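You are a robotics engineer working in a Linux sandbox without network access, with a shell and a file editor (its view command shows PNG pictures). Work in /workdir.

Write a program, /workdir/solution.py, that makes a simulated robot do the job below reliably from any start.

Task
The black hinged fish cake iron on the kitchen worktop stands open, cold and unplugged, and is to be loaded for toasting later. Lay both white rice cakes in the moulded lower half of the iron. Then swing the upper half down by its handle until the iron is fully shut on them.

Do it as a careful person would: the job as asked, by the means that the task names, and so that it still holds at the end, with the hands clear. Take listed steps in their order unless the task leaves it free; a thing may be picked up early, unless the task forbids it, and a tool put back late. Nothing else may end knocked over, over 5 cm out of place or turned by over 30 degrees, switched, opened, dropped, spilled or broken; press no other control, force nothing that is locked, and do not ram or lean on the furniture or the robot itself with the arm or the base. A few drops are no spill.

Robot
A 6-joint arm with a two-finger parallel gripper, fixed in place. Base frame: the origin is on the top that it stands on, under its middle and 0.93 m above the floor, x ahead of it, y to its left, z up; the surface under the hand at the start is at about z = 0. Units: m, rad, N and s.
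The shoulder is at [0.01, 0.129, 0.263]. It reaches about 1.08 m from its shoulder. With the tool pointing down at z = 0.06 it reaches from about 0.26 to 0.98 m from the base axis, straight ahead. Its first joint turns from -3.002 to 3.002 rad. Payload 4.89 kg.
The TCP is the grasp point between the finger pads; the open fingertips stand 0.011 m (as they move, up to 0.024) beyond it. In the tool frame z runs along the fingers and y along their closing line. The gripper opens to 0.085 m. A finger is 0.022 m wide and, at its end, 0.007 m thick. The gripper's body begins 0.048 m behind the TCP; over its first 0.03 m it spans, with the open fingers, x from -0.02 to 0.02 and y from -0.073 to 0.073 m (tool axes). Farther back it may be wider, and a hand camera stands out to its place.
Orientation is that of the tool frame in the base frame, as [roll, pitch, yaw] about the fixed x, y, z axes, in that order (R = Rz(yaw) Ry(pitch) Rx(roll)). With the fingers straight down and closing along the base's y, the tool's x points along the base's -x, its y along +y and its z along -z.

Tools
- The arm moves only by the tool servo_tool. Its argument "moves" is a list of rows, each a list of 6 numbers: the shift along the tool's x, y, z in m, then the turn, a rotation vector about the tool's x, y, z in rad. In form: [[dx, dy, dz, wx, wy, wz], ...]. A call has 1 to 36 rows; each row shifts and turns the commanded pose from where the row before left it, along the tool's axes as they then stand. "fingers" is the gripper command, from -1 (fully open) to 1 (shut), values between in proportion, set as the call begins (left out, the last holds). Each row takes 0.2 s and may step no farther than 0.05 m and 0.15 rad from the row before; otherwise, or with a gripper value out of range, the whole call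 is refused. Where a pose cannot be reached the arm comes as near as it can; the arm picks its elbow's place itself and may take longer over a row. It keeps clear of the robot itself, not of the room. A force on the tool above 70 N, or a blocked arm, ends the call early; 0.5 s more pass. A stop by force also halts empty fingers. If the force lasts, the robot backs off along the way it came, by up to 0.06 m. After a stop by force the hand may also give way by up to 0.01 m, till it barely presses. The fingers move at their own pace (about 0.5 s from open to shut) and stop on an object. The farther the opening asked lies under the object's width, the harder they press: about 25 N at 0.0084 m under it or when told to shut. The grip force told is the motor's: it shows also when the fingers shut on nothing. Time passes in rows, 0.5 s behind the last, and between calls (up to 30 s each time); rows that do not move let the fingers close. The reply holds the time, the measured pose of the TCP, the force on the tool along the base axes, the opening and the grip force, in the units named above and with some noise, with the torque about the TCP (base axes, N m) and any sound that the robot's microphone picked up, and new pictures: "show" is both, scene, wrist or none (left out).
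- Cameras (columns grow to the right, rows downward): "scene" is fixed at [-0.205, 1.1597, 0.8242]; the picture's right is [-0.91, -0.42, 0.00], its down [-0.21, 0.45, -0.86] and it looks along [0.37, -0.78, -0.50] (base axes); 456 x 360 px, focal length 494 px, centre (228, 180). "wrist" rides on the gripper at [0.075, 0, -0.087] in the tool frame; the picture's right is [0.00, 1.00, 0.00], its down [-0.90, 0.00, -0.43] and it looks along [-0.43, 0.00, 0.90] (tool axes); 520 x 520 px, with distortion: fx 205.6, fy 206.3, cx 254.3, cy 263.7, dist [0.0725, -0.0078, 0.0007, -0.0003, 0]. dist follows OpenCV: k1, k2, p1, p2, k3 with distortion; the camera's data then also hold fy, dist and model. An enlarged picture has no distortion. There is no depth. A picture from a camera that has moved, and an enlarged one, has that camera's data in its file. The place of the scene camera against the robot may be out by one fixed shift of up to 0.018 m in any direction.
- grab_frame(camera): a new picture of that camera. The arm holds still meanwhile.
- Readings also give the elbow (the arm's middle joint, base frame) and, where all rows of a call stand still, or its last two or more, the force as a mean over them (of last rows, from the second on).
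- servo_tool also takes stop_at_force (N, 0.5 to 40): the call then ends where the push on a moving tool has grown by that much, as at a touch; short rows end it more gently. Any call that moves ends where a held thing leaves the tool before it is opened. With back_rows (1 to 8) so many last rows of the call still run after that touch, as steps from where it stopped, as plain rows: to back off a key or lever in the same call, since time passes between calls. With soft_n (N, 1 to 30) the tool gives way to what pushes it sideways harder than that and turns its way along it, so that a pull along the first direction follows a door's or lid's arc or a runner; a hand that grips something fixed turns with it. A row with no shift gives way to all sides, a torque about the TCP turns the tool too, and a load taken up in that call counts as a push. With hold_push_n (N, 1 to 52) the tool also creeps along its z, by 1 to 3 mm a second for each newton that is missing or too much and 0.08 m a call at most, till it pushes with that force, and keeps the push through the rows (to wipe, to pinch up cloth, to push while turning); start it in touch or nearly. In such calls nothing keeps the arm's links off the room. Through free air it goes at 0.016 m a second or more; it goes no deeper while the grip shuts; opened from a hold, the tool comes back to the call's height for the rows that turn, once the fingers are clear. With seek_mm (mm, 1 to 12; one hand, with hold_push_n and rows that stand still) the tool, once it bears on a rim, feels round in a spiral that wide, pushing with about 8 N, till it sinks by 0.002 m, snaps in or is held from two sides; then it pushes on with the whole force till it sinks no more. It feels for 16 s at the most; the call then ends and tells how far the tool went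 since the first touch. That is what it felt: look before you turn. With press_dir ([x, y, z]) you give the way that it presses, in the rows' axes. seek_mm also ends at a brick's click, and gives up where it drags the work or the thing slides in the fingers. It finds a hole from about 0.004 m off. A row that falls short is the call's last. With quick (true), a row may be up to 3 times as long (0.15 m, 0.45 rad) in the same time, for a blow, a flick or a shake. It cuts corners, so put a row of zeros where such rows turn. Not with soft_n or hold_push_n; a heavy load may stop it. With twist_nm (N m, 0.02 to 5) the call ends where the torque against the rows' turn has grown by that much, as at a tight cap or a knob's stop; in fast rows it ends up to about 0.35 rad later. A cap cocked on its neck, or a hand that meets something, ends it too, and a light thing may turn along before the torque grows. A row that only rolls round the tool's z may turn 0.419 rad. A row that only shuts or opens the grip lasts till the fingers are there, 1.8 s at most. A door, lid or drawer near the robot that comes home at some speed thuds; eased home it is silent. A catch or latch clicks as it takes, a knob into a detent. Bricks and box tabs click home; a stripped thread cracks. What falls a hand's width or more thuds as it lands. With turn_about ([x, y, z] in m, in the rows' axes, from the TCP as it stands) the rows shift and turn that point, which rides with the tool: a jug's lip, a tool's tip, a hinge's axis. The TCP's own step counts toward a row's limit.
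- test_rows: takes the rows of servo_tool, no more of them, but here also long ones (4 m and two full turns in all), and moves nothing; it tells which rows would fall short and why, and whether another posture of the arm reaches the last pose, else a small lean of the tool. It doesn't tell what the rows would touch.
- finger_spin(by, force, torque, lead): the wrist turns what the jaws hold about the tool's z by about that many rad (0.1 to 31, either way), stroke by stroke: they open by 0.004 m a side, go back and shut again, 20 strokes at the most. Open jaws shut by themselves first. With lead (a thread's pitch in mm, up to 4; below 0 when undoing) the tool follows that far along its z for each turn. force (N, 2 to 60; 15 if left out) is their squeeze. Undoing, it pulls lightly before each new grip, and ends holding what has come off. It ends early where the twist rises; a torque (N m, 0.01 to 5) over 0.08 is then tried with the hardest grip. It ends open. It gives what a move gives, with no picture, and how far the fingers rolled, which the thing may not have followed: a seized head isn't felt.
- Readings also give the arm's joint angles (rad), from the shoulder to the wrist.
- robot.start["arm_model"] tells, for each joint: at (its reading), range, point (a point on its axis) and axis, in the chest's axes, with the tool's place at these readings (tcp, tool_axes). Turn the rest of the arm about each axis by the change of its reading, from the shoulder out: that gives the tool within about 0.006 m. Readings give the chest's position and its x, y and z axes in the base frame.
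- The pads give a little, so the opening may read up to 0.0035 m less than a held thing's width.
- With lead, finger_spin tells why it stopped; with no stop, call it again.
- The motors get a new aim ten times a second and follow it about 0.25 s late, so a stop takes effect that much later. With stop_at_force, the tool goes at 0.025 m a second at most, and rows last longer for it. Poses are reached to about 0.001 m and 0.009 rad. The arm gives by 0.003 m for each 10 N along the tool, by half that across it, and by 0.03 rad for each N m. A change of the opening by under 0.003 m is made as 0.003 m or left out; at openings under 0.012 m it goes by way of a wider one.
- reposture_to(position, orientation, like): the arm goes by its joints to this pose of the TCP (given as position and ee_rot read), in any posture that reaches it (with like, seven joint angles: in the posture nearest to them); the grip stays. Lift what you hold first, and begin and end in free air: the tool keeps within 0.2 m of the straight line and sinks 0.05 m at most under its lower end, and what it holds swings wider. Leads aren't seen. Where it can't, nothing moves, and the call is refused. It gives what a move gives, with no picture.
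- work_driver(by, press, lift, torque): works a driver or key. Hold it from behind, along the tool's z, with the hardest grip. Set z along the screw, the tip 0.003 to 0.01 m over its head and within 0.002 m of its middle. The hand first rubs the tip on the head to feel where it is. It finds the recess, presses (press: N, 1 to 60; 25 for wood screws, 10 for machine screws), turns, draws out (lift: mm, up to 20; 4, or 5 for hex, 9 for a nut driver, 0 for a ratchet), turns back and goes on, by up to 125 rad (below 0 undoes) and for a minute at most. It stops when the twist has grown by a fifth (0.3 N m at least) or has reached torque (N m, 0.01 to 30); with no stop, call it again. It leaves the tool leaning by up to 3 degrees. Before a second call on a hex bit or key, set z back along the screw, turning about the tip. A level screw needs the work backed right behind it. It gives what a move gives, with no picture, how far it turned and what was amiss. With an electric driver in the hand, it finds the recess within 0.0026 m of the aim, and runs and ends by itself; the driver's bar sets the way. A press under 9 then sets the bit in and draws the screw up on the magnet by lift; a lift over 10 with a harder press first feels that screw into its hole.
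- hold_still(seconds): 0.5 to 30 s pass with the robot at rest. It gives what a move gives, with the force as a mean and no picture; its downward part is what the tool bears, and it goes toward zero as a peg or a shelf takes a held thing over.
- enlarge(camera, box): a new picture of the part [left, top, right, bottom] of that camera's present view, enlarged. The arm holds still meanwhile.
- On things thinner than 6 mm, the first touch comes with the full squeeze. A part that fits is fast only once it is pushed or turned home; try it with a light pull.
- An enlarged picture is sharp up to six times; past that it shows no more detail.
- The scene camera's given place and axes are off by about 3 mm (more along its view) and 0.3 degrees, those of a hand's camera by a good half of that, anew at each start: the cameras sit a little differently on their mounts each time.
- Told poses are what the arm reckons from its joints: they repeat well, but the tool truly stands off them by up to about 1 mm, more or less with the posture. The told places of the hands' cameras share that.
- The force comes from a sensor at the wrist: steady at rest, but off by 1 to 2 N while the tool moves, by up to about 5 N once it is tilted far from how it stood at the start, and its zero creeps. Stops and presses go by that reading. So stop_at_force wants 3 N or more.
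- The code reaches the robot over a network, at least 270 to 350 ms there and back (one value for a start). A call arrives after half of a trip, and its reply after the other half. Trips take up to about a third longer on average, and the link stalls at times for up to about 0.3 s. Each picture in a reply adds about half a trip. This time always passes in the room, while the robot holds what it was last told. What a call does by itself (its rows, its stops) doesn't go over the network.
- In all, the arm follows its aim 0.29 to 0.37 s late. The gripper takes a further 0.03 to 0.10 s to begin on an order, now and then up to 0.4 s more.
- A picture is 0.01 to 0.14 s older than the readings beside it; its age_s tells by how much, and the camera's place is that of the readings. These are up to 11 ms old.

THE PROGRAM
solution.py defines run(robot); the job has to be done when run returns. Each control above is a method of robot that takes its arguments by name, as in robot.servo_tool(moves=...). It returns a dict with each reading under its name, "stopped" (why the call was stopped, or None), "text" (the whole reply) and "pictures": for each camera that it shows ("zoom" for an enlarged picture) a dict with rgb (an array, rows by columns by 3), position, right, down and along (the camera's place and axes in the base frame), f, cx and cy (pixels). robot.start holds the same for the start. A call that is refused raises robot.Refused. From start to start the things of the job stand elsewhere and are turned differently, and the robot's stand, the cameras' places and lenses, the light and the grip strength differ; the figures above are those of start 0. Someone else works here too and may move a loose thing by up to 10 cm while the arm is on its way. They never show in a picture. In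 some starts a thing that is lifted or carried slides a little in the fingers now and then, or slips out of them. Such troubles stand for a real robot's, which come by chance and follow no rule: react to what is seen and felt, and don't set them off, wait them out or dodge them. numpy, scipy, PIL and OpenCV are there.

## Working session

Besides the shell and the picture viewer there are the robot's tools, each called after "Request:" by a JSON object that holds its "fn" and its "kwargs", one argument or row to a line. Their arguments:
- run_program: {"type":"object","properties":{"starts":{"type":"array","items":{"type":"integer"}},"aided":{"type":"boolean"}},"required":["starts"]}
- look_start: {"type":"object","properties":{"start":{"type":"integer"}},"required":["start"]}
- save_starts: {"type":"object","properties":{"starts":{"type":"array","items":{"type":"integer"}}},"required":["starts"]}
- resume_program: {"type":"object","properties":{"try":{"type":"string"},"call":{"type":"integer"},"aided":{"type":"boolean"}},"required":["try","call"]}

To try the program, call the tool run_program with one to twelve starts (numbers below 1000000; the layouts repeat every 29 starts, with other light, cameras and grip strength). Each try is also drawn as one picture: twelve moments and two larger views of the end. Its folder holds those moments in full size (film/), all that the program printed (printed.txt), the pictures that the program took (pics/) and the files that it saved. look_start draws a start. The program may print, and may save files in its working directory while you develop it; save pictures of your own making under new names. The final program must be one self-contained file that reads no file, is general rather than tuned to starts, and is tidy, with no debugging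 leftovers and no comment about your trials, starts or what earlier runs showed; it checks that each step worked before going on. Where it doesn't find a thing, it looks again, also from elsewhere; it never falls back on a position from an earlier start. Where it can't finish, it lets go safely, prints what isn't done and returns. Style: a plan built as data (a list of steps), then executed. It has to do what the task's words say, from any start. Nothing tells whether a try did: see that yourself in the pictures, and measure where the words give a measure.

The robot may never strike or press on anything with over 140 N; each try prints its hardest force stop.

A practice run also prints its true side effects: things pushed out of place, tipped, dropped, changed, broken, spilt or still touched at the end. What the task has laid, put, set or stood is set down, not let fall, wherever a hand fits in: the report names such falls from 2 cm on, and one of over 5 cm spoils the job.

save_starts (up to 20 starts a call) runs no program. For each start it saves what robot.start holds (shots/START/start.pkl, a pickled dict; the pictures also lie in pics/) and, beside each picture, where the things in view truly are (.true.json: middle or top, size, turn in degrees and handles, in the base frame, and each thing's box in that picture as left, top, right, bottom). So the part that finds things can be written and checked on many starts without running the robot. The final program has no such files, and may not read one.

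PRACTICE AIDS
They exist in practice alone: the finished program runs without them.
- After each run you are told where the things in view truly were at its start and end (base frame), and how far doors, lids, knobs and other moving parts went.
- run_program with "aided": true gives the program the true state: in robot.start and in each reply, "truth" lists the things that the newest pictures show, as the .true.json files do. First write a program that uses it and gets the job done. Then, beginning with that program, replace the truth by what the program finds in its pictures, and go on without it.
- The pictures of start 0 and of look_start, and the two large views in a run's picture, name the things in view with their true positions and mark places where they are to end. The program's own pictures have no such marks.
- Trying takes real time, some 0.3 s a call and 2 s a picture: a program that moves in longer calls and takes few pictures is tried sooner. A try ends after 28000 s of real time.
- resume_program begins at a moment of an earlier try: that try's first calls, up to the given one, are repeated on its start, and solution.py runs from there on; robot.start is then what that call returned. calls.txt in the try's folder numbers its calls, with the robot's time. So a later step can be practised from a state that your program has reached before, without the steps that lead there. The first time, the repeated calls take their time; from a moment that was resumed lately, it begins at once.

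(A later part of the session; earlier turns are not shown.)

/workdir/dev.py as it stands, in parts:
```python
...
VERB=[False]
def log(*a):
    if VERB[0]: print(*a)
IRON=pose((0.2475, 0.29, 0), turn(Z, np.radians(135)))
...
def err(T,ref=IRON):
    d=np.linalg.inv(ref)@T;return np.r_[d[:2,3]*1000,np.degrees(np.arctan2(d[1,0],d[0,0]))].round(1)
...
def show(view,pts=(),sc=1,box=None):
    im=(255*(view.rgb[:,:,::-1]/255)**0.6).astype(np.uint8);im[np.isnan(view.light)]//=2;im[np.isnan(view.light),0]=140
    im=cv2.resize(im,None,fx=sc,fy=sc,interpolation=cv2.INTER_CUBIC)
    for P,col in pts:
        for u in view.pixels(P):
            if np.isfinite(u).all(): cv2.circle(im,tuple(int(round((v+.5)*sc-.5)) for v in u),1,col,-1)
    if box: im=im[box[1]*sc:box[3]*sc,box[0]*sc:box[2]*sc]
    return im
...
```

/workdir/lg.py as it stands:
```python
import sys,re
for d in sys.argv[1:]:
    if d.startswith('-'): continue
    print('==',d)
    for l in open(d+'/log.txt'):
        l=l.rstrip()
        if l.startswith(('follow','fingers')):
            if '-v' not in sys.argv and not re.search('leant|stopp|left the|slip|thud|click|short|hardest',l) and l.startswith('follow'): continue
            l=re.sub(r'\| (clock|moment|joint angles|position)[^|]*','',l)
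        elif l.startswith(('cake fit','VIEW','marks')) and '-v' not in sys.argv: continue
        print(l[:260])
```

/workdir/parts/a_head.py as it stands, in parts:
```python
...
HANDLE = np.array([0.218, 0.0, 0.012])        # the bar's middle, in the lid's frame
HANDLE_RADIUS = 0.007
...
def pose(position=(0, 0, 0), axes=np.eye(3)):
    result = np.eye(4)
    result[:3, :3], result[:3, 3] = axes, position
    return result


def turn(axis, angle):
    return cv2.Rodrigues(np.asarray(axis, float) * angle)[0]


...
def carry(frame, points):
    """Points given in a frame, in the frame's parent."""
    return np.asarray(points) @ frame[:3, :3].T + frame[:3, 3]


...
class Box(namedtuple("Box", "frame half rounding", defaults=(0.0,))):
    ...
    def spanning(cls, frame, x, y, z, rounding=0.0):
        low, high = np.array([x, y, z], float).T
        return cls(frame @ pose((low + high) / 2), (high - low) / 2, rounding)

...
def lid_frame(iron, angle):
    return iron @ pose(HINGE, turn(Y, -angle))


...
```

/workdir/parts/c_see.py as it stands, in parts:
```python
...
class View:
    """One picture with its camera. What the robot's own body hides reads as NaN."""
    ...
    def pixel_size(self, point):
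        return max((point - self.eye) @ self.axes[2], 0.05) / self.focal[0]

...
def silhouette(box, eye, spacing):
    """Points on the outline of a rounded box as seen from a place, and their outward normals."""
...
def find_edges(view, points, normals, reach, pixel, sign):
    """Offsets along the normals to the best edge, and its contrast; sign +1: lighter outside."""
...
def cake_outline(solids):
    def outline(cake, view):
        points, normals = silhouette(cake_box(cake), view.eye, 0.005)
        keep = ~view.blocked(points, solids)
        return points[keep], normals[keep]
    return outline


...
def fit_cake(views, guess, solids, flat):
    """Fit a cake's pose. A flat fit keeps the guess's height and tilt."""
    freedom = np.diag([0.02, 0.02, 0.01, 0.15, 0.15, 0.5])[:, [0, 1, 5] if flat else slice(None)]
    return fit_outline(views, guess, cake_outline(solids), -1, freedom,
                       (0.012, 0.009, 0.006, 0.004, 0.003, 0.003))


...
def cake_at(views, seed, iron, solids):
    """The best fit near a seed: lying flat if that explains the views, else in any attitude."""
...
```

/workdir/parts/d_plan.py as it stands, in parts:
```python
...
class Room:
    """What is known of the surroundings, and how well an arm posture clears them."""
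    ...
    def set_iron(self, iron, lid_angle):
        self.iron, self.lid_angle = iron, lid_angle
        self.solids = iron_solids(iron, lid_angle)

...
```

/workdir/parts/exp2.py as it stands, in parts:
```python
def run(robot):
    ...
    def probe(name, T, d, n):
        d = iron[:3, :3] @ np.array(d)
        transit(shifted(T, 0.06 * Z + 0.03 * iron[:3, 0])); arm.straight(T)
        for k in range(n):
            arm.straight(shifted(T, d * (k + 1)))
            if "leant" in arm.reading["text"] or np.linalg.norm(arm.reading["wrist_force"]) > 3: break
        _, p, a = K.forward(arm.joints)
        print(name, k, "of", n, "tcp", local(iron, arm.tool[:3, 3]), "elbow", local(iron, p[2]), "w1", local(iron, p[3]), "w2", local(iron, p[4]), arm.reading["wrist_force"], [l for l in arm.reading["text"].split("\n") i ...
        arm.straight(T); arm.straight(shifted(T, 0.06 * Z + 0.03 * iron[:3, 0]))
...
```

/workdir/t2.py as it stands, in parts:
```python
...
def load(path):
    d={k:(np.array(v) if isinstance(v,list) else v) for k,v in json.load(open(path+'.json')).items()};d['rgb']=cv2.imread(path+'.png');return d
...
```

```bash
cd /workdir; for s in 12 1 11 2 7 21; do echo == $s; grep -B1 -A1 '^fingers 0.0[345]' runs/009_start$s/log.txt | grep -v '^--\|VIEW' | sed -E 's/\| (moment|joint angles)[^|]*//g; s/wrist_force/F/; s/; the commanded.*//; s/the force on the tool changed by as much as was asked/FORCE/' | cut -c1-250 | head -14; done; sed -n 30,45p runs/009_start12/calls.txt | cut -c1-150
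```

```text
== 12
follow 12 {'stop_at_force': 4} [0.0007 0.0048] clock: 40.2 | position: [0.4051, 0.4107, 0.0274] | F: [0.2, -0.5, 2.2] | width: 0.057 | grip_force: 0.0 
fingers 0.0345 clock: 41.9 | position: [0.4051, 0.4109, 0.0279] | F: [0.3, -0.4, 4.2] | mean force: [0.23, -0.28, 3.64] | width: 0.0353 | grip_force: 2.8 
follow 7 {} [0.0005 0.0061] clock: 44.8 | position: [0.4049, 0.41, 0.1075] | F: [0.6, -0.6, 0.6] | width: 0.0347 | grip_force: 3.2 
follow 16 {'stop_at_force': 3} [0.0014 0.0078] clock: 52.4 | position: [0.2666, 0.283, 0.0662] | F: [0.6, -0.7, 1.5] | width: 0.0347 | grip_force: 2.6 | stopped in row 16: FORCE
fingers 0.048 clock: 54.1 | position: [0.2666, 0.283, 0.0662] | F: [0.4, -0.3, 2.0] | mean force: [0.55, -0.34, 1.9] | width: 0.0483 | grip_force: 0.1 
follow 5 {} [0.0004 0.005 ] clock: 55.9 | position: [0.2663, 0.2826, 0.1226] | F: [0.5, -0.3, 1.0] | width: 0.0483 | grip_force: 0.0 
follow 12 {'stop_at_force': 4} [0.001 0.005] clock: 82.5 | position: [0.3103, 0.4476, 0.0255] | F: [0.6, -0.1, 1.5] | width: 0.0773 | grip_force: 0.1 
fingers 0.0545 clock: 84.3 | position: [0.3103, 0.4477, 0.0258] | F: [0.2, 0.3, 3.2] | mean force: [0.04, 0.03, 3.12] | width: 0.0549 | grip_force: 1.8 
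fingers 0.0515 clock: 85.8 | position: [0.3104, 0.4478, 0.0254] | F: [0.4, -0.7, 1.3] | mean force: [0.08, -0.26, 3.26] | width: 0.0536 | grip_force: 0.7 | stopped in row 3: the held thing left the tool
fingers 0.0485 clock: 87.2 | position: [0.3105, 0.4481, 0.025] | F: [0.7, -0.5, 1.2] | mean force: [0.44, -0.15, 2.03] | width: 0.0504 | grip_force: 0.7 | stopped in row 3: the held thing left the tool
fingers 0.0455 clock: 88.8 | position: [0.3105, 0.4482, 0.0256] | F: [0.7, 0.3, 2.4] | mean force: [0.51, -0.01, 2.1] | width: 0.0451 | grip_force: 3.7 
follow 7 {} [0.0011 0.0054] clock: 91.3 | position: [0.3105, 0.4477, 0.1051] | F: [0.4, -0.3, -0.1] | width: 0.0451 | grip_force: 2.9 
lid felt -0.2656506154317574
fingers 0.03 clock: 145.4 | position: [0.1554, 0.3813, 0.086] | F: [-0.3, -0.7, 3.1] | mean force: [-0.28, -0.41, 3.12] | width: 0.0301 | grip_force: 0.0 
== 1
follow 12 {'stop_at_force': 4} [0.0019 0.0068] clock: 49.1 | position: [0.3769, 0.4059, 0.0302] | F: [-1.3, 0.6, -0.2] | width: 0.0772 | grip_force: 0.0 
fingers 0.0545 clock: 50.9 | position: [0.3767, 0.4059, 0.0301] | F: [-1.2, -0.5, 1.6] | mean force: [-1.18, -0.21, 1.32] | width: 0.0548 | grip_force: 2.6 
follow 7 {} [0.0392 0.0068] clock: 52.4 | position: [0.3763, 0.4057, 0.0696] | F: [-0.4, -0.1, -2.0] | width: 0.0543 | grip_force: 1.3 | stopped in row 4: the held thing left the tool
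follow 11 {'stop_at_force': 4} [0.0016 0.0032] clock: 118.5 | position: [0.3479, 0.4242, 0.0283] | F: [-0.8, -0.6, 1.0] | width: 0.0853 | grip_force: 0.1 
fingers 0.0545 clock: 120.3 | position: [0.348, 0.4246, 0.029] | F: [-1.3, -0.2, 3.7] | mean force: [-1.35, -0.28, 3.73] | width: 0.0556 | grip_force: 2.4 
fingers 0.0515 clock: 122.3 | position: [0.3484, 0.4238, 0.0285] | F: [-0.2, -1.0, 2.3] | mean force: [-1.29, -0.56, 3.44] | width: 0.0543 | grip_force: 6.5 | stopped in row 3: the held thing left the tool
follow 7 {} [0.0009 0.0055] clock: 124.7 | position: [0.348, 0.4234, 0.1087] | F: [-1.0, -0.5, 0.4] | width: 0.0529 | grip_force: 2.7 
== 11
follow 12 {'stop_at_force': 4} [0.0004 0.0024] clock: 39.3 | position: [0.2969, 0.4594, 0.0251] | F: [0.5, -1.1, 0.7] | width: 0.0772 | grip_force: 0.1 
fingers 0.0545 clock: 41.9 | position: [0.2969, 0.4595, 0.0255] | F: [0.1, -1.3, 0.8] | mean force: [0.26, -0.91, 1.48] | width: 0.0556 | grip_force: 1.3 
fingers 0.0515 clock: 43.7 | position: [0.2972, 0.4596, 0.0261] | F: [0.3, -0.7, 2.7] | mean force: [0.25, -0.87, 2.09] | width: 0.0528 | grip_force: 3.0 
follow 7 {} [0.0003 0.0033] clock: 46.1 | position: [0.2965, 0.4591, 0.1054] | F: [0.3, -0.9, 0.0] | width: 0.0528 | grip_force: 3.1 
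follow 12 {'stop_at_force': 4} [0.0007 0.0067] clock: 84.1 | position: [0.381, 0.3799, 0.028] | F: [0.7, -1.8, 0.6] | width: 0.0852 | grip_force: 0.1 
fingers 0.0545 clock: 85.9 | position: [0.381, 0.3803, 0.0292] | F: [0.6, -1.0, 3.1] | mean force: [0.74, -1.01, 3.21] | width: 0.0548 | grip_force: 1.2 
fingers 0.0515 clock: 87.8 | position: [0.3808, 0.3797, 0.0289] | F: [1.0, -0.7, 3.4] | mean force: [0.87, -0.71, 3.5] | width: 0.0524 | grip_force: 2.0 
fingers 0.0485 clock: 89.6 | position: [0.3808, 0.38, 0.0287] | F: [0.9, -0.9, 3.8] | mean force: [1.13, -0.88, 4.08] | width: 0.0492 | grip_force: 2.1 
fingers 0.0455 clock: 90.7 | position: [0.3806, 0.38, 0.0291] | F: [0.9, -1.5, 2.5] | mean force: [1.11, -1.29, 2.84] | width: 0.046 | grip_force: 1.1 | stopped in row 2: the held thing left the tool
TROUBLE the fingers found no rice cake
follow 12 {'stop_at_force': 4} [0.0014 0.0036] clock: 119.5 | position: [0.3927, 0.365, 0.0285] | F: [0.9, -1.8, 2.0] | width: 0.0631 | grip_force: 0.1 
fingers 0.0345 clock: 121.4 | position: [0.3928, 0.3653, 0.0294] | F: [1.2, -0.8, 5.1] | mean force: [1.16, -1.13, 4.47] | width: 0.036 | grip_force: 3.5 
follow 7 {} [0.0013 0.0039] clock: 123.9 | position: [0.3924, 0.365, 0.1087] | F: [0.9, -1.7, 0.8] | width: 0.036 | grip_force: 2.9 
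follow 15 {'stop_at_force': 3} [0.0017 0.0027] clock: 131.2 | position: [0.2777, 0.2856, 0.0679] | F: [1.1, -1.8, 1.7] | width: 0.036 | grip_force: 2.9 
== 2
follow 12 {'stop_at_force': 4} [0.0003 0.0041] clock: 40.4 | position: [0.3122, 0.5142, 0.0249] | F: [0.6, 0.2, 0.1] | width: 0.0772 | grip_force: 0.1 
fingers 0.0545 clock: 42.4 | position: [0.3124, 0.5146, 0.0256] | F: [0.4, -0.6, 2.8] | mean force: [0.26, -0.18, 2.31] | width: 0.0544 | grip_force: 2.4 
fingers 0.0515 clock: 44.2 | position: [0.3127, 0.5142, 0.0258] | F: [-0.4, 1.1, 3.2] | mean force: [-0.24, 1.12, 3.11] | width: 0.0524 | grip_force: 3.9 
follow 7 {} [0.0004 0.0021] clock: 46.6 | position: [0.3123, 0.5136, 0.1051] | F: [-0.3, 0.1, -1.3] | width: 0.052 | grip_force: 3.6 
follow 12 {'stop_at_force': 4} [0.0014 0.0069] clock: 83.5 | position: [0.419, 0.4139, 0.0239] | F: [0.6, -0.3, 0.9] | width: 0.0848 | grip_force: 0.0 
fingers 0.0545 clock: 85.6 | position: [0.4197, 0.4145, 0.0257] | F: [-0.6, 1.3, 5.8] | mean force: [0.03, 0.99, 4.81] | width: 0.0564 | grip_force: 5.6 
follow 8 {} [0.0005 0.0071] clock: 88.2 | position: [0.4194, 0.413, 0.1084] | F: [0.3, -0.2, -0.1] | width: 0.056 | grip_force: 5.7 
lid felt -0.31601025679351535
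fingers 0.03 clock: 140.5 | position: [0.1532, 0.3792, 0.0856] | F: [-1.2, -0.6, -0.8] | mean force: [-1.08, -0.55, -0.64] | width: 0.03 | grip_force: 0.0 
follow 5 {} [0.0011 0.0081] clock: 142.5 | position: [0.1292, 0.4241, 0.1186] | F: [-2.1, -1.8, -0.5] | width: 0.03 | grip_force: 0.1 
== 7
follow 12 {'stop_at_force': 4} [0.0005 0.006 ] clock: 44.9 | position: [0.3491, 0.5188, 0.0253] | F: [-0.5, 0.3, 0.6] | width: 0.0772 | grip_force: 0.0 
fingers 0.0545 clock: 46.9 | position: [0.349, 0.519, 0.0254] | F: [0.0, 0.1, 1.7] | mean force: [-0.29, 0.02, 1.7] | width: 0.0543 | grip_force: 2.3 
fingers 0.0515 clock: 48.8 | position: [0.3488, 0.519, 0.0257] | F: [-0.3, -0.7, 2.7] | mean force: [-0.22, -0.3, 2.1] | width: 0.0524 | grip_force: 3.7 
follow 7 {} [0.0005 0.0047] clock: 51.3 | position: [0.3489, 0.5193, 0.1046] | F: [-0.1, -0.1, -0.5] | width: 0.0524 | grip_force: 2.6 
follow 12 {'stop_at_force': 4} [0.0008 0.0032] clock: 117.3 | position: [0.3675, 0.3987, 0.028] | F: [-1.0, -0.6, 0.0] | width: 0.0572 | grip_force: 0.1 
fingers 0.0345 clock: 119.4 | position: [0.3675, 0.3989, 0.0284] | F: [-0.8, -0.5, 0.2] | mean force: [-0.89, -0.36, 0.36] | width: 0.0348 | grip_force: 3.3 
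follow 7 {} [0.0009 0.0038] clock: 121.9 | position: [0.3671, 0.3983, 0.1086] | F: [0.0, -0.1, -1.2] | width: 0.0345 | grip_force: 3.3 
follow 16 {'stop_at_force': 3} [0.0018 0.0063] clock: 130.5 | position: [0.2669, 0.2826, 0.0664] | F: [-0.5, -0.3, 0.0] | width: 0.0348 | grip_force: 3.4 | stopped in row 16: FORCE
fingers 0.048 clock: 132.3 | position: [0.2669, 0.2825, 0.0663] | F: [-0.5, -0.4, 0.0] | mean force: [-0.7, -0.34, -0.08] | width: 0.0484 | grip_force: 0.1 
follow 5 {} [0.0009 0.0028] clock: 134.3 | position: [0.2663, 0.2818, 0.1235] | F: [-0.7, 0.0, -0.7] | width: 0.0484 | grip_force: 0.1 
lid felt -0.5393876261850684
fingers 0.03 clock: 169.8 | position: [0.1562, 0.3809, 0.0849] | F: [-1.6, -0.3, 0.7] | mean force: [-1.57, -0.35, 0.72] | width: 0.03 | grip_force: 0.0 
follow 6 {} [0.0005 0.    ] clock: 172.1 | position: [0.1328, 0.4252, 0.1183] | F: [-0.9, -1.0, 0.0] | width: 0.03 | grip_force: 0.0 
== 21
follow 12 {'stop_at_force': 4} [0.0019 0.0041] clock: 68.2 | position: [0.3419, 0.5288, 0.0239] | F: [0.1, -1.5, 0.6] | width: 0.0771 | grip_force: 0.1 
fingers 0.0545 clock: 69.9 | position: [0.3418, 0.529, 0.0243] | F: [-0.4, -0.9, 1.0] | mean force: [-0.24, -1.14, 1.07] | width: 0.0545 | grip_force: 1.8 
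fingers 0.0515 clock: 71.6 | position: [0.3415, 0.5291, 0.0244] | F: [-0.7, -0.9, 1.2] | mean force: [-0.36, -0.9, 1.05] | width: 0.0525 | grip_force: 3.1 
follow 7 {} [0.0013 0.0039] clock: 74.0 | position: [0.3412, 0.5285, 0.1043] | F: [-0.2, -0.8, -1.5] | width: 0.0525 | grip_force: 3.1 
follow 11 {'stop_at_force': 4} [0.0021 0.0079] clock: 118.5 | position: [0.3401, 0.4384, 0.0289] | F: [0.5, -0.3, 0.7] | width: 0.0771 | grip_force: 0.1 
fingers 0.0545 clock: 120.2 | position: [0.3399, 0.4383, 0.0293] | F: [0.6, -0.6, 2.9] | mean force: [0.51, -0.53, 2.64] | width: 0.0551 | grip_force: 2.0 
fingers 0.0515 clock: 122.0 | position: [0.3401, 0.4383, 0.0295] | F: [0.6, -0.5, 1.4] | mean force: [0.76, -0.42, 1.73] | width: 0.0525 | grip_force: 4.0 
follow 7 {} [0.0022 0.0031] clock: 124.3 | position: [0.3396, 0.438, 0.1085] | F: [0.2, -0.1, -0.1] | width: 0.0525 | grip_force: 3.5 
lid felt -0.3419597124275185
fingers 0.03 clock: 172.2 | position: [0.157, 0.3819, 0.0857] | F: [0.3, -1.9, 0.0] | mean force: [0.54, -1.54, 0.03] | width: 0.0299 | grip_force: 0.0 
follow 5 {} [0.001 0.002] clock: 174.2 | position: [0.1339, 0.4266, 0.119] | F: [0.5, -2.3, -0.6] | width: 0.0299 | grip_force: 0.1 
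30 71.7 s test_rows
31 77.2 s servo_tool
32 78.6 s servo_tool
33 79.0 s grab_frame
34 82.5 s servo_tool
35 84.3 s servo_tool
36 85.8 s servo_tool
37 87.2 s servo_tool
38 88.8 s servo_tool
39 91.3 s servo_tool
40 91.7 s test_rows
41 94.4 s servo_tool
42 94.7 s grab_frame
43 98.7 s servo_tool
44 100.4 s servo_tool
45 102.2 s servo_tool
```

```bash
cd /workdir; cat >> dev.py <<'E'
def run_views(d):
    out=[]
    with open(d+'/views.pkl','rb') as f:
        while True:
            try: m,png,body=pickle.load(f)
            except EOFError: break
            m['rgb']=cv2.imdecode(png,1);out.append((m,body))
    return out
def V(d,i): return View(*run_views(d)[i])
def montage(ims,cols,path):
    h=max(i.shape[0] for i in ims);w=max(i.shape[1] for i in ims)
    ims=[np.pad(i,((0,h-i.shape[0]),(0,w-i.shape[1]),(0,0))) for i in ims]
    while len(ims)%cols: ims.append(ims[0]*0)
    cv2.imwrite(path,np.vstack([np.hstack(ims[k:k+cols]) for k in range(0,len(ims),cols)]))
def raw(m,box=None,sc=1):
    im=(255*(m['rgb'][:,:,::-1]/255)**0.7).astype(np.uint8)
    if box: im=im[box[1]:box[3],box[0]:box[2]]
    return cv2.resize(im,None,fx=sc,fy=sc,interpolation=cv2.INTER_CUBIC)
E
python - <<'E'
from dev import *
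a=run_views('runs/009_start12');b=run_views('runs/009_start1')
montage([raw(a[i][0],(150,180,370,400),2) for i in (10,11,12)]+[raw(b[i][0],(150,180,370,400),2) for i in (7,14)]+[raw(a[7][0],(150,180,370,400),2)],3,'my/a.png')
E
```

```text
(no output)
```

View /workdir/my/a.png

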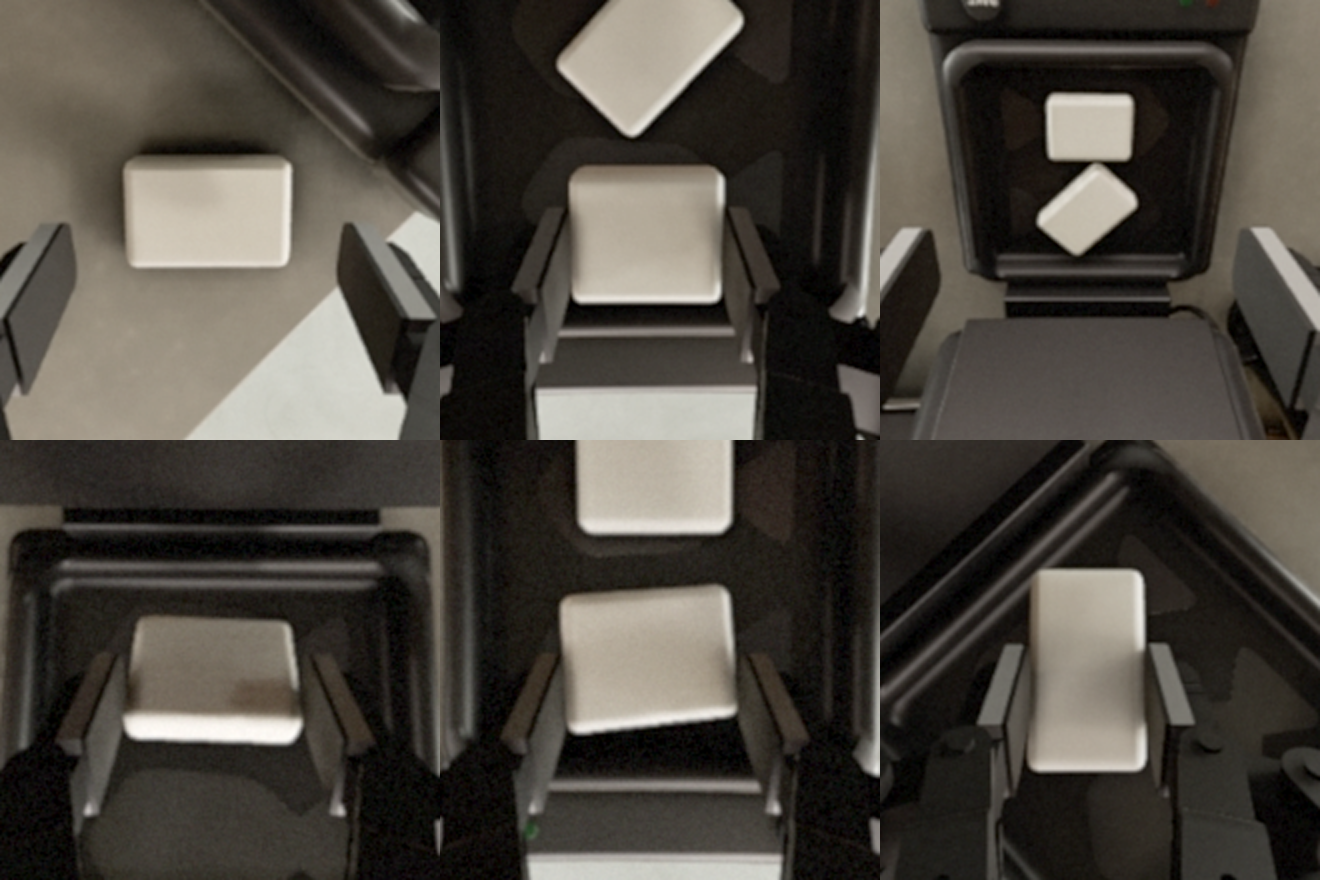

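```bash
cd /workdir; cat > parts/exp3.py <<'E'
import numpy as np, cv2
def length(robot):
    p=robot.enlarge(camera="wrist",box=[185,215,325,355])["pictures"]["zoom"]["rgb"].mean(2)
    m=(p>0.5*(np.percentile(p,97)+np.median(p[:40]))).astype(np.uint8)
    n,l,st,_=cv2.connectedComponentsWithStats(m);k=1+st[1:,4].argmax()
    return round(float(np.percentile((l==k).sum(1)[(l==k).any(1)],70)),1)
def run(robot):
    cmd=lambda w:1-2*w/0.085
    print("len",length(robot))
    for w in (0.0535,0.0515,0.0515,0.0495,0.0475):
        r=robot.servo_tool(moves=[[0.0]*6]*3,fingers=cmd(w));s=[(r["width"],r["grip_force"],bool(r["stopped"]))]
        for k in range(3):
            r=robot.servo_tool(moves=[[0.0]*6]);s.append((r["width"],r["grip_force"],bool(r["stopped"])))
        robot.servo_tool(moves=[[0.0]*6]*5,fingers=cmd(0.077))
        print(w,s,"len after",length(robot))
E
cp parts/exp3.py solution.py
```

```text
(no output)
```

Request:
{"fn": "resume_program", "kwargs": {
  "try": "runs/009_start12",
  "call": 34,
  "aided": true
}}

```text
start 12: the program ran to its end; ended at 122 s after 31 calls; force stops 0; side effects: mochi broken; picture: runs/010_start12/film.png
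truly, at the start (base frame, m): rice cake middle [0.405, 0.398, 0.008], turned -83.0 degrees; fish cake iron top [0.247, 0.29, 0.038], turned -135.0 degrees; rice cake middle [0.308, 0.443, 0.008], turned -2.0 degrees; fish cake iron lid middle [0.333, 0.205, 0.168], turned to 100.0 degrees (shut 0.0, open 100.0); fish cake iron bake button middle [0.129, 0.323, 0.042], slid to -0.0 (shut 0.0, open 0.003)
truly, at the end (base frame, m): rice cake middle [0.267, 0.27, 0.046], turned -89.0 degrees; fish cake iron top [0.247, 0.29, 0.038], turned -135.0 degrees; rice cake middle [0.31, 0.441, 0.008], turned -2.0 degrees; fish cake iron lid middle [0.333, 0.205, 0.168], turned to 100.0 degrees (shut 0.0, open 100.0); fish cake iron middle [0.24, 0.297, 0.035], turned -135.0 degrees; kettle base cord middle [0.516, 0.418, 0.008]; fish cake iron bake button middle [0.129, 0.323, 0.042], slid to -0.0 (shut 0.0, open 0.003); electric kettle middle [0.5, 0.302, 0.092], turned -135.0 degrees; fish cake iron cord middle [0.4, 0.215, 0.03]; kettle lid middle [0.504, 0.306, 0.174], turned -135.0 degrees; toaster oven door middle [0.364, 0.05, 0.123], turned to -0.0 degrees (shut 0.0, open 88.0)
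truly, parts that move: fish cake iron lid turns from 0 (shut) to 100 (open) degrees: 100 at the start, 100 to 100 on the way, 100 at the end; fish cake iron bake button slides from 0 (shut) to 3 (open) mm: -0 at the start, -0 to -0 on the way, -0 at the end; toaster oven door turns from 0 (shut) to 88 (open) degrees: -0 at the start, -0 to -0 on the way, -0 at the end; electric kettle switch turns from 0 (shut) to 18 (open) degrees: 0.1 at the start, 0.1 to 0.1 on the way, 0.1 at the end; toaster oven heat dial turns from 0 (shut) to 210 (open) degrees: 0 at the start, 0 to 0 on the way, 0 at the end; toaster oven timer dial turns from 0 (shut) to 270 (open) degrees: 0 at the start, 0 to 0 on the way, 0 at the end; toaster oven crumb tray slides from 0 (shut) to 150 (open) mm: 0 at the start, 0 to 0 on the way, 0 at the end
len 375.0
0.0535 [(0.0539, 2.5, False), (0.0539, 2.4, False), (0.0539, 2.7, False), (0.0539, 2.6, False)] len after 379.8
0.0515 [(0.0511, 4.0, False), (0.0511, 3.9, False), (0.0511, 4.5, False), (0.0511, 4.6, False)] len after 376.2
0.0515 [(0.0532, 0.9, True), (0.0514, 0.8, False), (0.0514, 0.8, False), (0.0514, 1.4, False)] len after 348.0
0.0495 [(0.0476, 4.2, False), (0.0476, 4.6, False), (0.0476, 4.3, False), (0.0476, 4.5, False)] len after 361.0
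0.0475 [(0.0483, 3.1, False), (0.0483, 3.9, False), (0.0483, 3.3, False), (0.0483, 3.7, False)] len after 349.0
```

```bash
cd /workdir; python - <<'E'
s=open('parts/exp3.py').read()
s=s[:s.index('def run')]+'''def run(robot):
    cmd=lambda w:1-2*w/0.085
    print("len",length(robot))
    for ws in ((0.0555,),(0.0545,),(0.0595,0.0545),(0.0535,),(0.0595,0.0565,0.0535),(0.0525,)):
        out=[]
        for k in range(14):
            st=""
            for w in ws:
                r=robot.servo_tool(moves=[[0.0]*6]*3,fingers=cmd(w));st+="!"*bool(r["stopped"])
            r=robot.servo_tool(moves=[[0.0]*6]);st+="!"*bool(r["stopped"])
            out.append(f"{r['width']*1000:.1f}/{r['grip_force']}{st}")
            robot.servo_tool(moves=[[0.0]*6]*4,fingers=cmd(0.077))
        print(ws," ".join(out),"len after",length(robot))
'''
open('parts/exp3.py','w').write(s)
E
cp parts/exp3.py solution.py
```

```text
(no output)
```

Request:
{"fn": "resume_program", "kwargs": {
  "try": "runs/009_start12",
  "call": 34
}}

```text
start 12: the program ran to its end; ended at 554 s after 301 calls; force stops 0; side effects: none; picture: runs/011_start12/film.png
truly, at the start (base frame, m): rice cake middle [0.405, 0.398, 0.008], turned -83.0 degrees; fish cake iron top [0.247, 0.29, 0.038], turned -135.0 degrees; rice cake middle [0.308, 0.443, 0.008], turned -2.0 degrees; fish cake iron lid middle [0.333, 0.205, 0.168], turned to 100.0 degrees (shut 0.0, open 100.0); fish cake iron bake button middle [0.129, 0.323, 0.042], slid to -0.0 (shut 0.0, open 0.003)
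truly, at the end (base frame, m): rice cake middle [0.266, 0.269, 0.046], turned -89.0 degrees; fish cake iron top [0.247, 0.289, 0.038], turned -135.0 degrees; rice cake middle [0.31, 0.415, 0.008], turned -3.0 degrees; fish cake iron lid middle [0.333, 0.205, 0.168], turned to 100.0 degrees (shut 0.0, open 100.0); fish cake iron middle [0.24, 0.297, 0.035], turned -135.0 degrees; kettle base cord middle [0.516, 0.418, 0.008]; fish cake iron bake button middle [0.129, 0.322, 0.042], slid to -0.0 (shut 0.0, open 0.003); electric kettle middle [0.5, 0.302, 0.092], turned -135.0 degrees; fish cake iron cord middle [0.4, 0.215, 0.03]; kettle lid middle [0.504, 0.306, 0.174], turned -135.0 degrees; toaster oven door middle [0.364, 0.05, 0.123], turned to -0.0 degrees (shut 0.0, open 88.0)
truly, parts that move: fish cake iron lid turns from 0 (shut) to 100 (open) degrees: 100 at the start, 100 to 100 on the way, 100 at the end; fish cake iron bake button slides from 0 (shut) to 3 (open) mm: -0 at the start, -0 to -0 on the way, -0 at the end; toaster oven door turns from 0 (shut) to 88 (open) degrees: -0 at the start, -0 to -0 on the way, -0 at the end
len 377.0
(0.0555,) 55.6/1.4 53.9/2.5 53.9/2.4 53.9/2.4 53.9/1.8 53.9/2.9 54.2/1.6 55.6/1.5 54.9/2.3 56.0/1.6 55.3/2.1 53.9/2.2 54.2/1.8 56.0/2.1 len after 374.0
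(0.0545,) 53.9/2.5 52.5/3.9 53.2/2.4 53.2/3.9 53.2/2.5 53.2/2.5 52.8/3.2 52.5/3.5 53.6/3.6 54.9/2.1 53.9/3.4 54.2/1.7 54.9/2.2 52.5/3.4 len after 383.0
(0.0595, 0.0545) 53.9/2.9 52.8/3.2 54.9/0.8! 53.9/1.4 53.6/1.6 54.9/0.9 53.9/1.9 53.9/1.7 53.6/1.5 54.9/1.4 53.2/2.0 53.6/1.5 54.9/1.1 54.2/1.4 len after 376.0
(0.0535,) 53.6/1.8 52.2/2.9 52.8/2.7 53.9/1.6 52.2/2.7 52.5/2.2 52.8/2.2 53.2/2.0 52.5/2.7 53.9/1.8 51.4/2.6 53.9/1.2 52.8/2.3 52.2/2.3 len after 379.0
(0.0595, 0.0565, 0.0535) 52.8/1.7 52.8/2.6 52.8/1.9! 52.2/2.7! 51.1/3.1 51.4/2.8 54.2/1.2! 53.9/0.9! 52.8/2.1 52.5/2.3 52.2/2.5 52.5/2.1 53.2/1.4 52.8/1.6 len after 380.0
(0.0525,) 51.1/2.6 52.8/2.4 50.8/3.7 53.2/2.2 50.8/3.5 53.2/1.7 51.1/3.1 52.5/2.1 52.8/2.6 51.1/2.9 52.2/2.0 52.2/2.0 50.8/3.4 52.5/2.4 len after 378.0
```

```bash
cd /workdir; grep -c leant runs/009*/log.txt; for s in 7 21; do python lg.py runs/009_start$s | grep -B6 -A1 "^TROUBLE" | cut -c1-200; done; grep -A14 -m3 "^iron \[-0.2 -2.3" runs/009_start1/log.txt | cut -c1-170 | head -16; grep -h "^spotted\|^lid " runs/009*/log.txt | python -c "
import sys,re,math
for l in sys.stdin: print(re.sub(r'\(\((-?[\d.]+)\), np.float32\(([\d.]+)\)\)',lambda m:'%.1f/%.2f'%(math.degrees(float(m[1])),float(m[2])),l.strip()),end=' ; ')"
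```

```text
runs/009_start1/log.txt:0
runs/009_start11/log.txt:0
runs/009_start12/log.txt:0
runs/009_start2/log.txt:0
runs/009_start21/log.txt:0
runs/009_start7/log.txt:0
iron [-1.3  1.2  0.2]
  truth [([0.332, 0.426, 0.008], -93.0, 0), ([0.225, 0.311, 0.046], -135.0, 0)]
cakes ['base [0.2244 0.3103 0.046 ] yaw 45 tilt 0 iron [0.032  0.0007]', 'base [0.331  0.4258 0.008 ] yaw 87 tilt 0 iron [ 0.0377 -0.1564]']
transfer -1.5039836788477434 -1 0.04 16.000000000000018
  truth [([0.367, 0.386, 0.008], -96.0, 0), ([0.225, 0.311, 0.046], -135.0, 0)]
hover base [0.3329 0.4213 0.008 ] yaw 83 tilt 0 iron [ 0.0332 -0.1545] ((0.20912936302192975), 1.0) 0.00484640529327991 0.0714795995103634
TROUBLE the rice cake has been moved
  truth [([0.367, 0.386, 0.008], -96.0, 0), ([0.225, 0.311, 0.046], -135.0, 0)]
iron [-1.6  0.6  0.2]
  truth [([0.348, 0.519, 0.008], 32.0, 0), ([0.375, 0.383, 0.008], -80.0, 0)]
cakes ['base [0.3756 0.3826 0.008 ] yaw 100 tilt 0 iron [-0.0241 -0.1566]', 'base [0.3482 0.5187 0.008 ] yaw 32 tilt 0 iron [ 0.0913 -0.2339]']
transfer -1.8864684555667262 -1 0.04 32.0
  truth [([0.348, 0.519, 0.008], 32.0, 0), ([0.349, 0.437, 0.008], -77.0, 0)]
hover base [0.3713 0.3754 0.008 ] yaw 110 tilt 0 iron [-0.0261 -0.1485] ((0.21699258647859096), 0.9722222222222222) 0.008380068569861473 0.17231308127140346
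TROUBLE the rice cake has been moved
  truth [([0.348, 0.519, 0.008], 32.0, 0), ([0.349, 0.437, 0.008], -77.0, 0)]
iron [-0.2 -2.3  0.5]
cake fit [ 0.023 -0.003  0.03 ] [ 0.0281 -0.0032  0.046 ] [1. 1.] True
cake fit [-0.045 -0.002  0.05 ] [-0.0374 -0.0014  0.046 ] [0.55 1.  ] True
cake fit [-0.079 -0.277  0.05 ] [-0.0721 -0.2861  0.008 ] [0.39 1.  ] False
cake fit [-0.107 -0.322  0.012] [-0.1163 -0.3335  0.008 ] [0.43 1.  ] True
cake fit [-0.096 -0.299  0.03 ] [-0.1083 -0.294   0.008 ] [0.33 1.  ] False
cake fit [0.039 0.311 0.012] [0.0304 0.3119 0.008 ] [0.66 0.7 ] True
cake fit [0.146 0.197 0.07 ] [0.1483 0.1963 0.008 ] [0.35 1.  ] True
TROUBLE there is no clear way for the arm
TROUBLE no loose rice cake is to be seen
follow 1 {'fingers': -1.0} [0.0011 0.0053] clock: 150.5 | position: [0.213, 0.3257, 0.2096] | wrist_force: [-0.2, 0.0, -0.4] | moment: [0.02, -0.03, -0.01] | width: 0.085
VIEW 16
  truth [([0.23, 0.312, 0.046], -134.0, 0), ([0.276, 0.266, 0.046], -135.0, 0)]
marks [0.12  0.116 0.177] 0.0004 [-0.2 -2.3  0.5]
iron [-0.2 -2.3  0.5]
cake fit [ 0.023 -0.003  0.03 ] [ 0.0281 -0.0032  0.046 ] [1. 1.] True
spotted [ 1.  -2.   0.5] 87.5/0.74 ; spotted [ 2.1 -2.8  0.4] 7.5/0.71 ; lid before 98.5/0.78 ; lid felt -0.6851514830567743 ; lid after 1.0/0.82 -4.0/0.79 -4.0/0.77 ; spotted [-2.   1.   0.3] -1.0/0.67 ; lid before 99.0/0.80 ; lid felt -0.2656506154317574 ; lid after 2.0/0.78 -4.0/0.79 -4.0/0.75 ; spotted [-2.4  4.8  0.3] -1.0/0.69 ; lid before 100.5/0.82 ; lid felt -0.31601025679351535 ; lid after -1.5/0.76 2.5/0.76 2.0/0.75 ; spotted [-2.1 -0.1  0.2] 8.5/0.65 ; lid before 95.0/0.78 ; lid felt -0.3419597124275185 ; lid after -1.5/0.79 -4.0/0.79 2.0/0.76 ; spotted [-1.1  0.4  0.3] -4.0/0.65 ; lid before 98.0/0.80 ; lid felt -0.5393876261850684 ; lid after 1.5/0.78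 2.5/0.79 2.0/0.78 ; 
```

```bash
cd /workdir; python - <<'E'
from dev import *
VERB[0]=True
def iron_error(T): return err(T)
a=run_views('runs/009_start1');v=View(*a[16])
iron=IRON@pose((-.0002,-.0023,0),turn(Z,np.radians(.5)))
room=Room(None);room.set_iron(iron,np.radians(100))
solids=[b._replace(half=b.half-.002) for b in room.solids]
f=cake_at([v],carry(iron,(-.045,-.002,.05)),iron,solids);print(f)
p,n=cake_outline(solids)(f.frame,v)
montage([raw(a[16][0]),show(v,[(p,(0,0,255))],5,(205,235,309,339))],2,'my/a.png')
E
```

```text
Fit(frame=array([[ 0.7048, -0.7094,  0.    ,  0.2769],
       [ 0.7094,  0.7048,  0.    ,  0.2662],
       [ 0.    ,  0.    ,  1.    ,  0.046 ],
       [ 0.    ,  0.    ,  0.    ,  1.    ]]), support=np.float64(0.675), seen=1.0)
```

View /workdir/my/a.png

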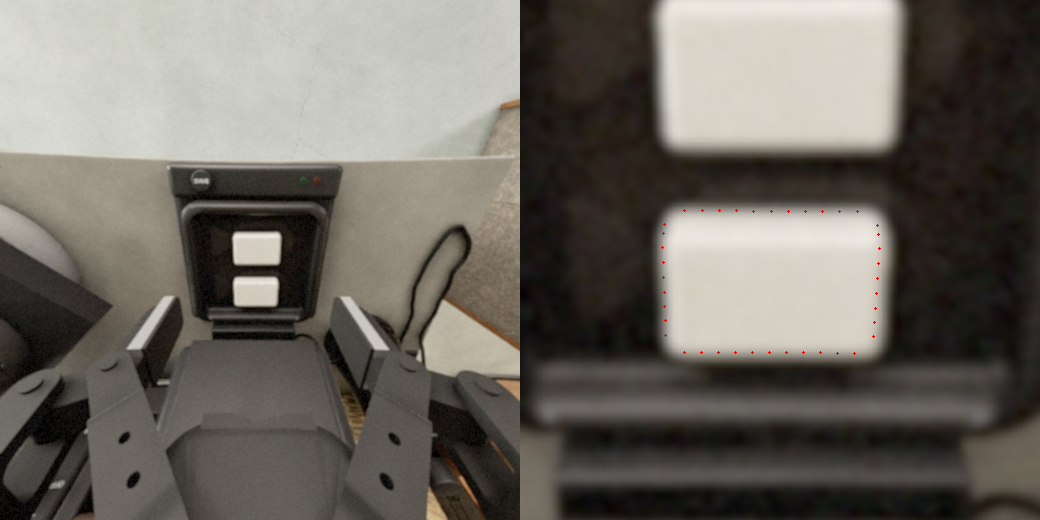

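```bash
cd /workdir; cat >> dev.py <<'E'
def iron_error(T): return err(T)
def dataset(pattern):
    """(run, index, meta, body, truth cakes, kind, iron as measured)"""
    import re,ast
    out=[]
    for d in sorted(glob.glob(pattern)):
        if not os.path.exists(d+'/views.pkl'): continue
        vs=run_views(d);L=open(d+'/log.txt').read().split('\n');iron=None
        for i,l in enumerate(L):
            if l.startswith('VIEW'):
                k=int(l.split()[1]);j=i+1;truth=None
                if L[j].startswith('  truth'): truth=ast.literal_eval(L[j][8:]);j+=1
                kind=L[j].split(' (')[0].split(' [')[0].split(' base')[0]
                for m in L[j:j+8]:
                    if m.startswith('VIEW'): break
                    if m.startswith('iron ['):
                        e=np.array(m[6:-1].split(),float);iron=IRON@pose((e[0]/1e3,e[1]/1e3,0),turn(Z,np.radians(e[2])));kind='A'
                out.append(dict(run=d,k=k,meta=vs[k][0],body=vs[k][1],truth=truth,kind=kind,iron=iron))
    return out
E
cat > t9.py <<'E'
from dev import *
D=dataset('runs/009*')
import collections;print(collections.Counter(d['kind'] for d in D))
for pw in (1,2,3,4):
  res=collections.defaultdict(list)
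  for d in D:
    if d['kind'] not in('A','hover') or d['k']>20: continue
    v=View(d['meta'],d['body']);room=Room(None);room.set_iron(d['iron'],np.radians(100))
    solids=[b._replace(half=b.half-.002) for b in room.solids]
    for c,yaw,tilt in d['truth']:
        f=fit_cake([v],pose(c,turn(Z,np.radians(yaw))),solids,True)
        if f.seen<0.9: continue
        v2=copy.copy(v);v2.light=v.light**pw
        p,n=cake_outline(solids)(f.frame,v);px=v.pixel_size(f.frame[:3,3])
        if len(p)<20: continue
        o,ct=find_edges(v2,p,n,3*px,px,-1)
        res[d['kind'],c[2]>.03].append(np.nanmean(o)/px)
  print(pw,{k:(np.mean(x).round(2),np.std(x).round(2),np.max(x).round(2)) for k,x in res.items()})
ims=[]
for d in D:
    if d['run'].endswith(('start21','start11')) and (d['kind'] in('lid before','lid after') or d['k']==max(e['k'] for e in D if e['run']==d['run'])-1):
        v=View(d['meta'],d['body']);ang=np.radians(100) if d['kind']=='lid before' else 0
        lid=lid_frame(d['iron'],ang)
        shell = Box.spanning(lid, (0.008, 0.184), (-0.095, 0.095), (0.0, 0.022), 0.008)
        bar = Box(lid @ pose(HANDLE), HANDLE_RADIUS + np.array([0, 0.034, 0]) + 1e-4, HANDLE_RADIUS)
        ims.append(show(v,[(silhouette(b,v.eye,.008)[0],(0,0,255)) for b in(shell,bar)],2,(60,80,380,380) if d['kind']=='lid after' else (120,80,440,380)))
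montage(ims,3,'my/a.png')
E
python t9.py 2>&1 | sed 's/np.float64//g'
```

```text
Counter({'A': 28, 'cake fit': 23, 'hover': 17, 'in hand': 12, 'VIEW 1': 6, 'VIEW 2': 6, 'VIEW 3': 6, 'marks': 6, 'lid before': 5, "follow 15 {'fingers': -1.0}": 5, 'lid after': 5})
1 {('A', False): ((-0.09), (0.22), (0.32)), ('hover', False): ((-0.14), (0.43), (0.61)), ('A', True): ((0.44), (0.34), (0.94)), ('hover', True): ((0.96), (0.0), (0.96))}
2 {('A', False): ((-0.25), (0.2), (0.09)), ('hover', False): ((-0.3), (0.4), (0.41)), ('A', True): ((0.08), (0.28), (0.46)), ('hover', True): ((0.4), (0.0), (0.4))}
3 {('A', False): ((-0.4), (0.2), (-0.1)), ('hover', False): ((-0.5), (0.37), (0.16)), ('A', True): ((-0.23), (0.27), (0.14)), ('hover', True): ((-0.66), (0.0), (-0.66))}
4 {('A', False): ((-0.55), (0.24), (-0.28)), ('hover', False): ((-0.74), (0.31), (-0.06)), ('A', True): ((-0.46), (0.24), (-0.13)), ('hover', True): ((-0.84), (0.0), (-0.84))}
```

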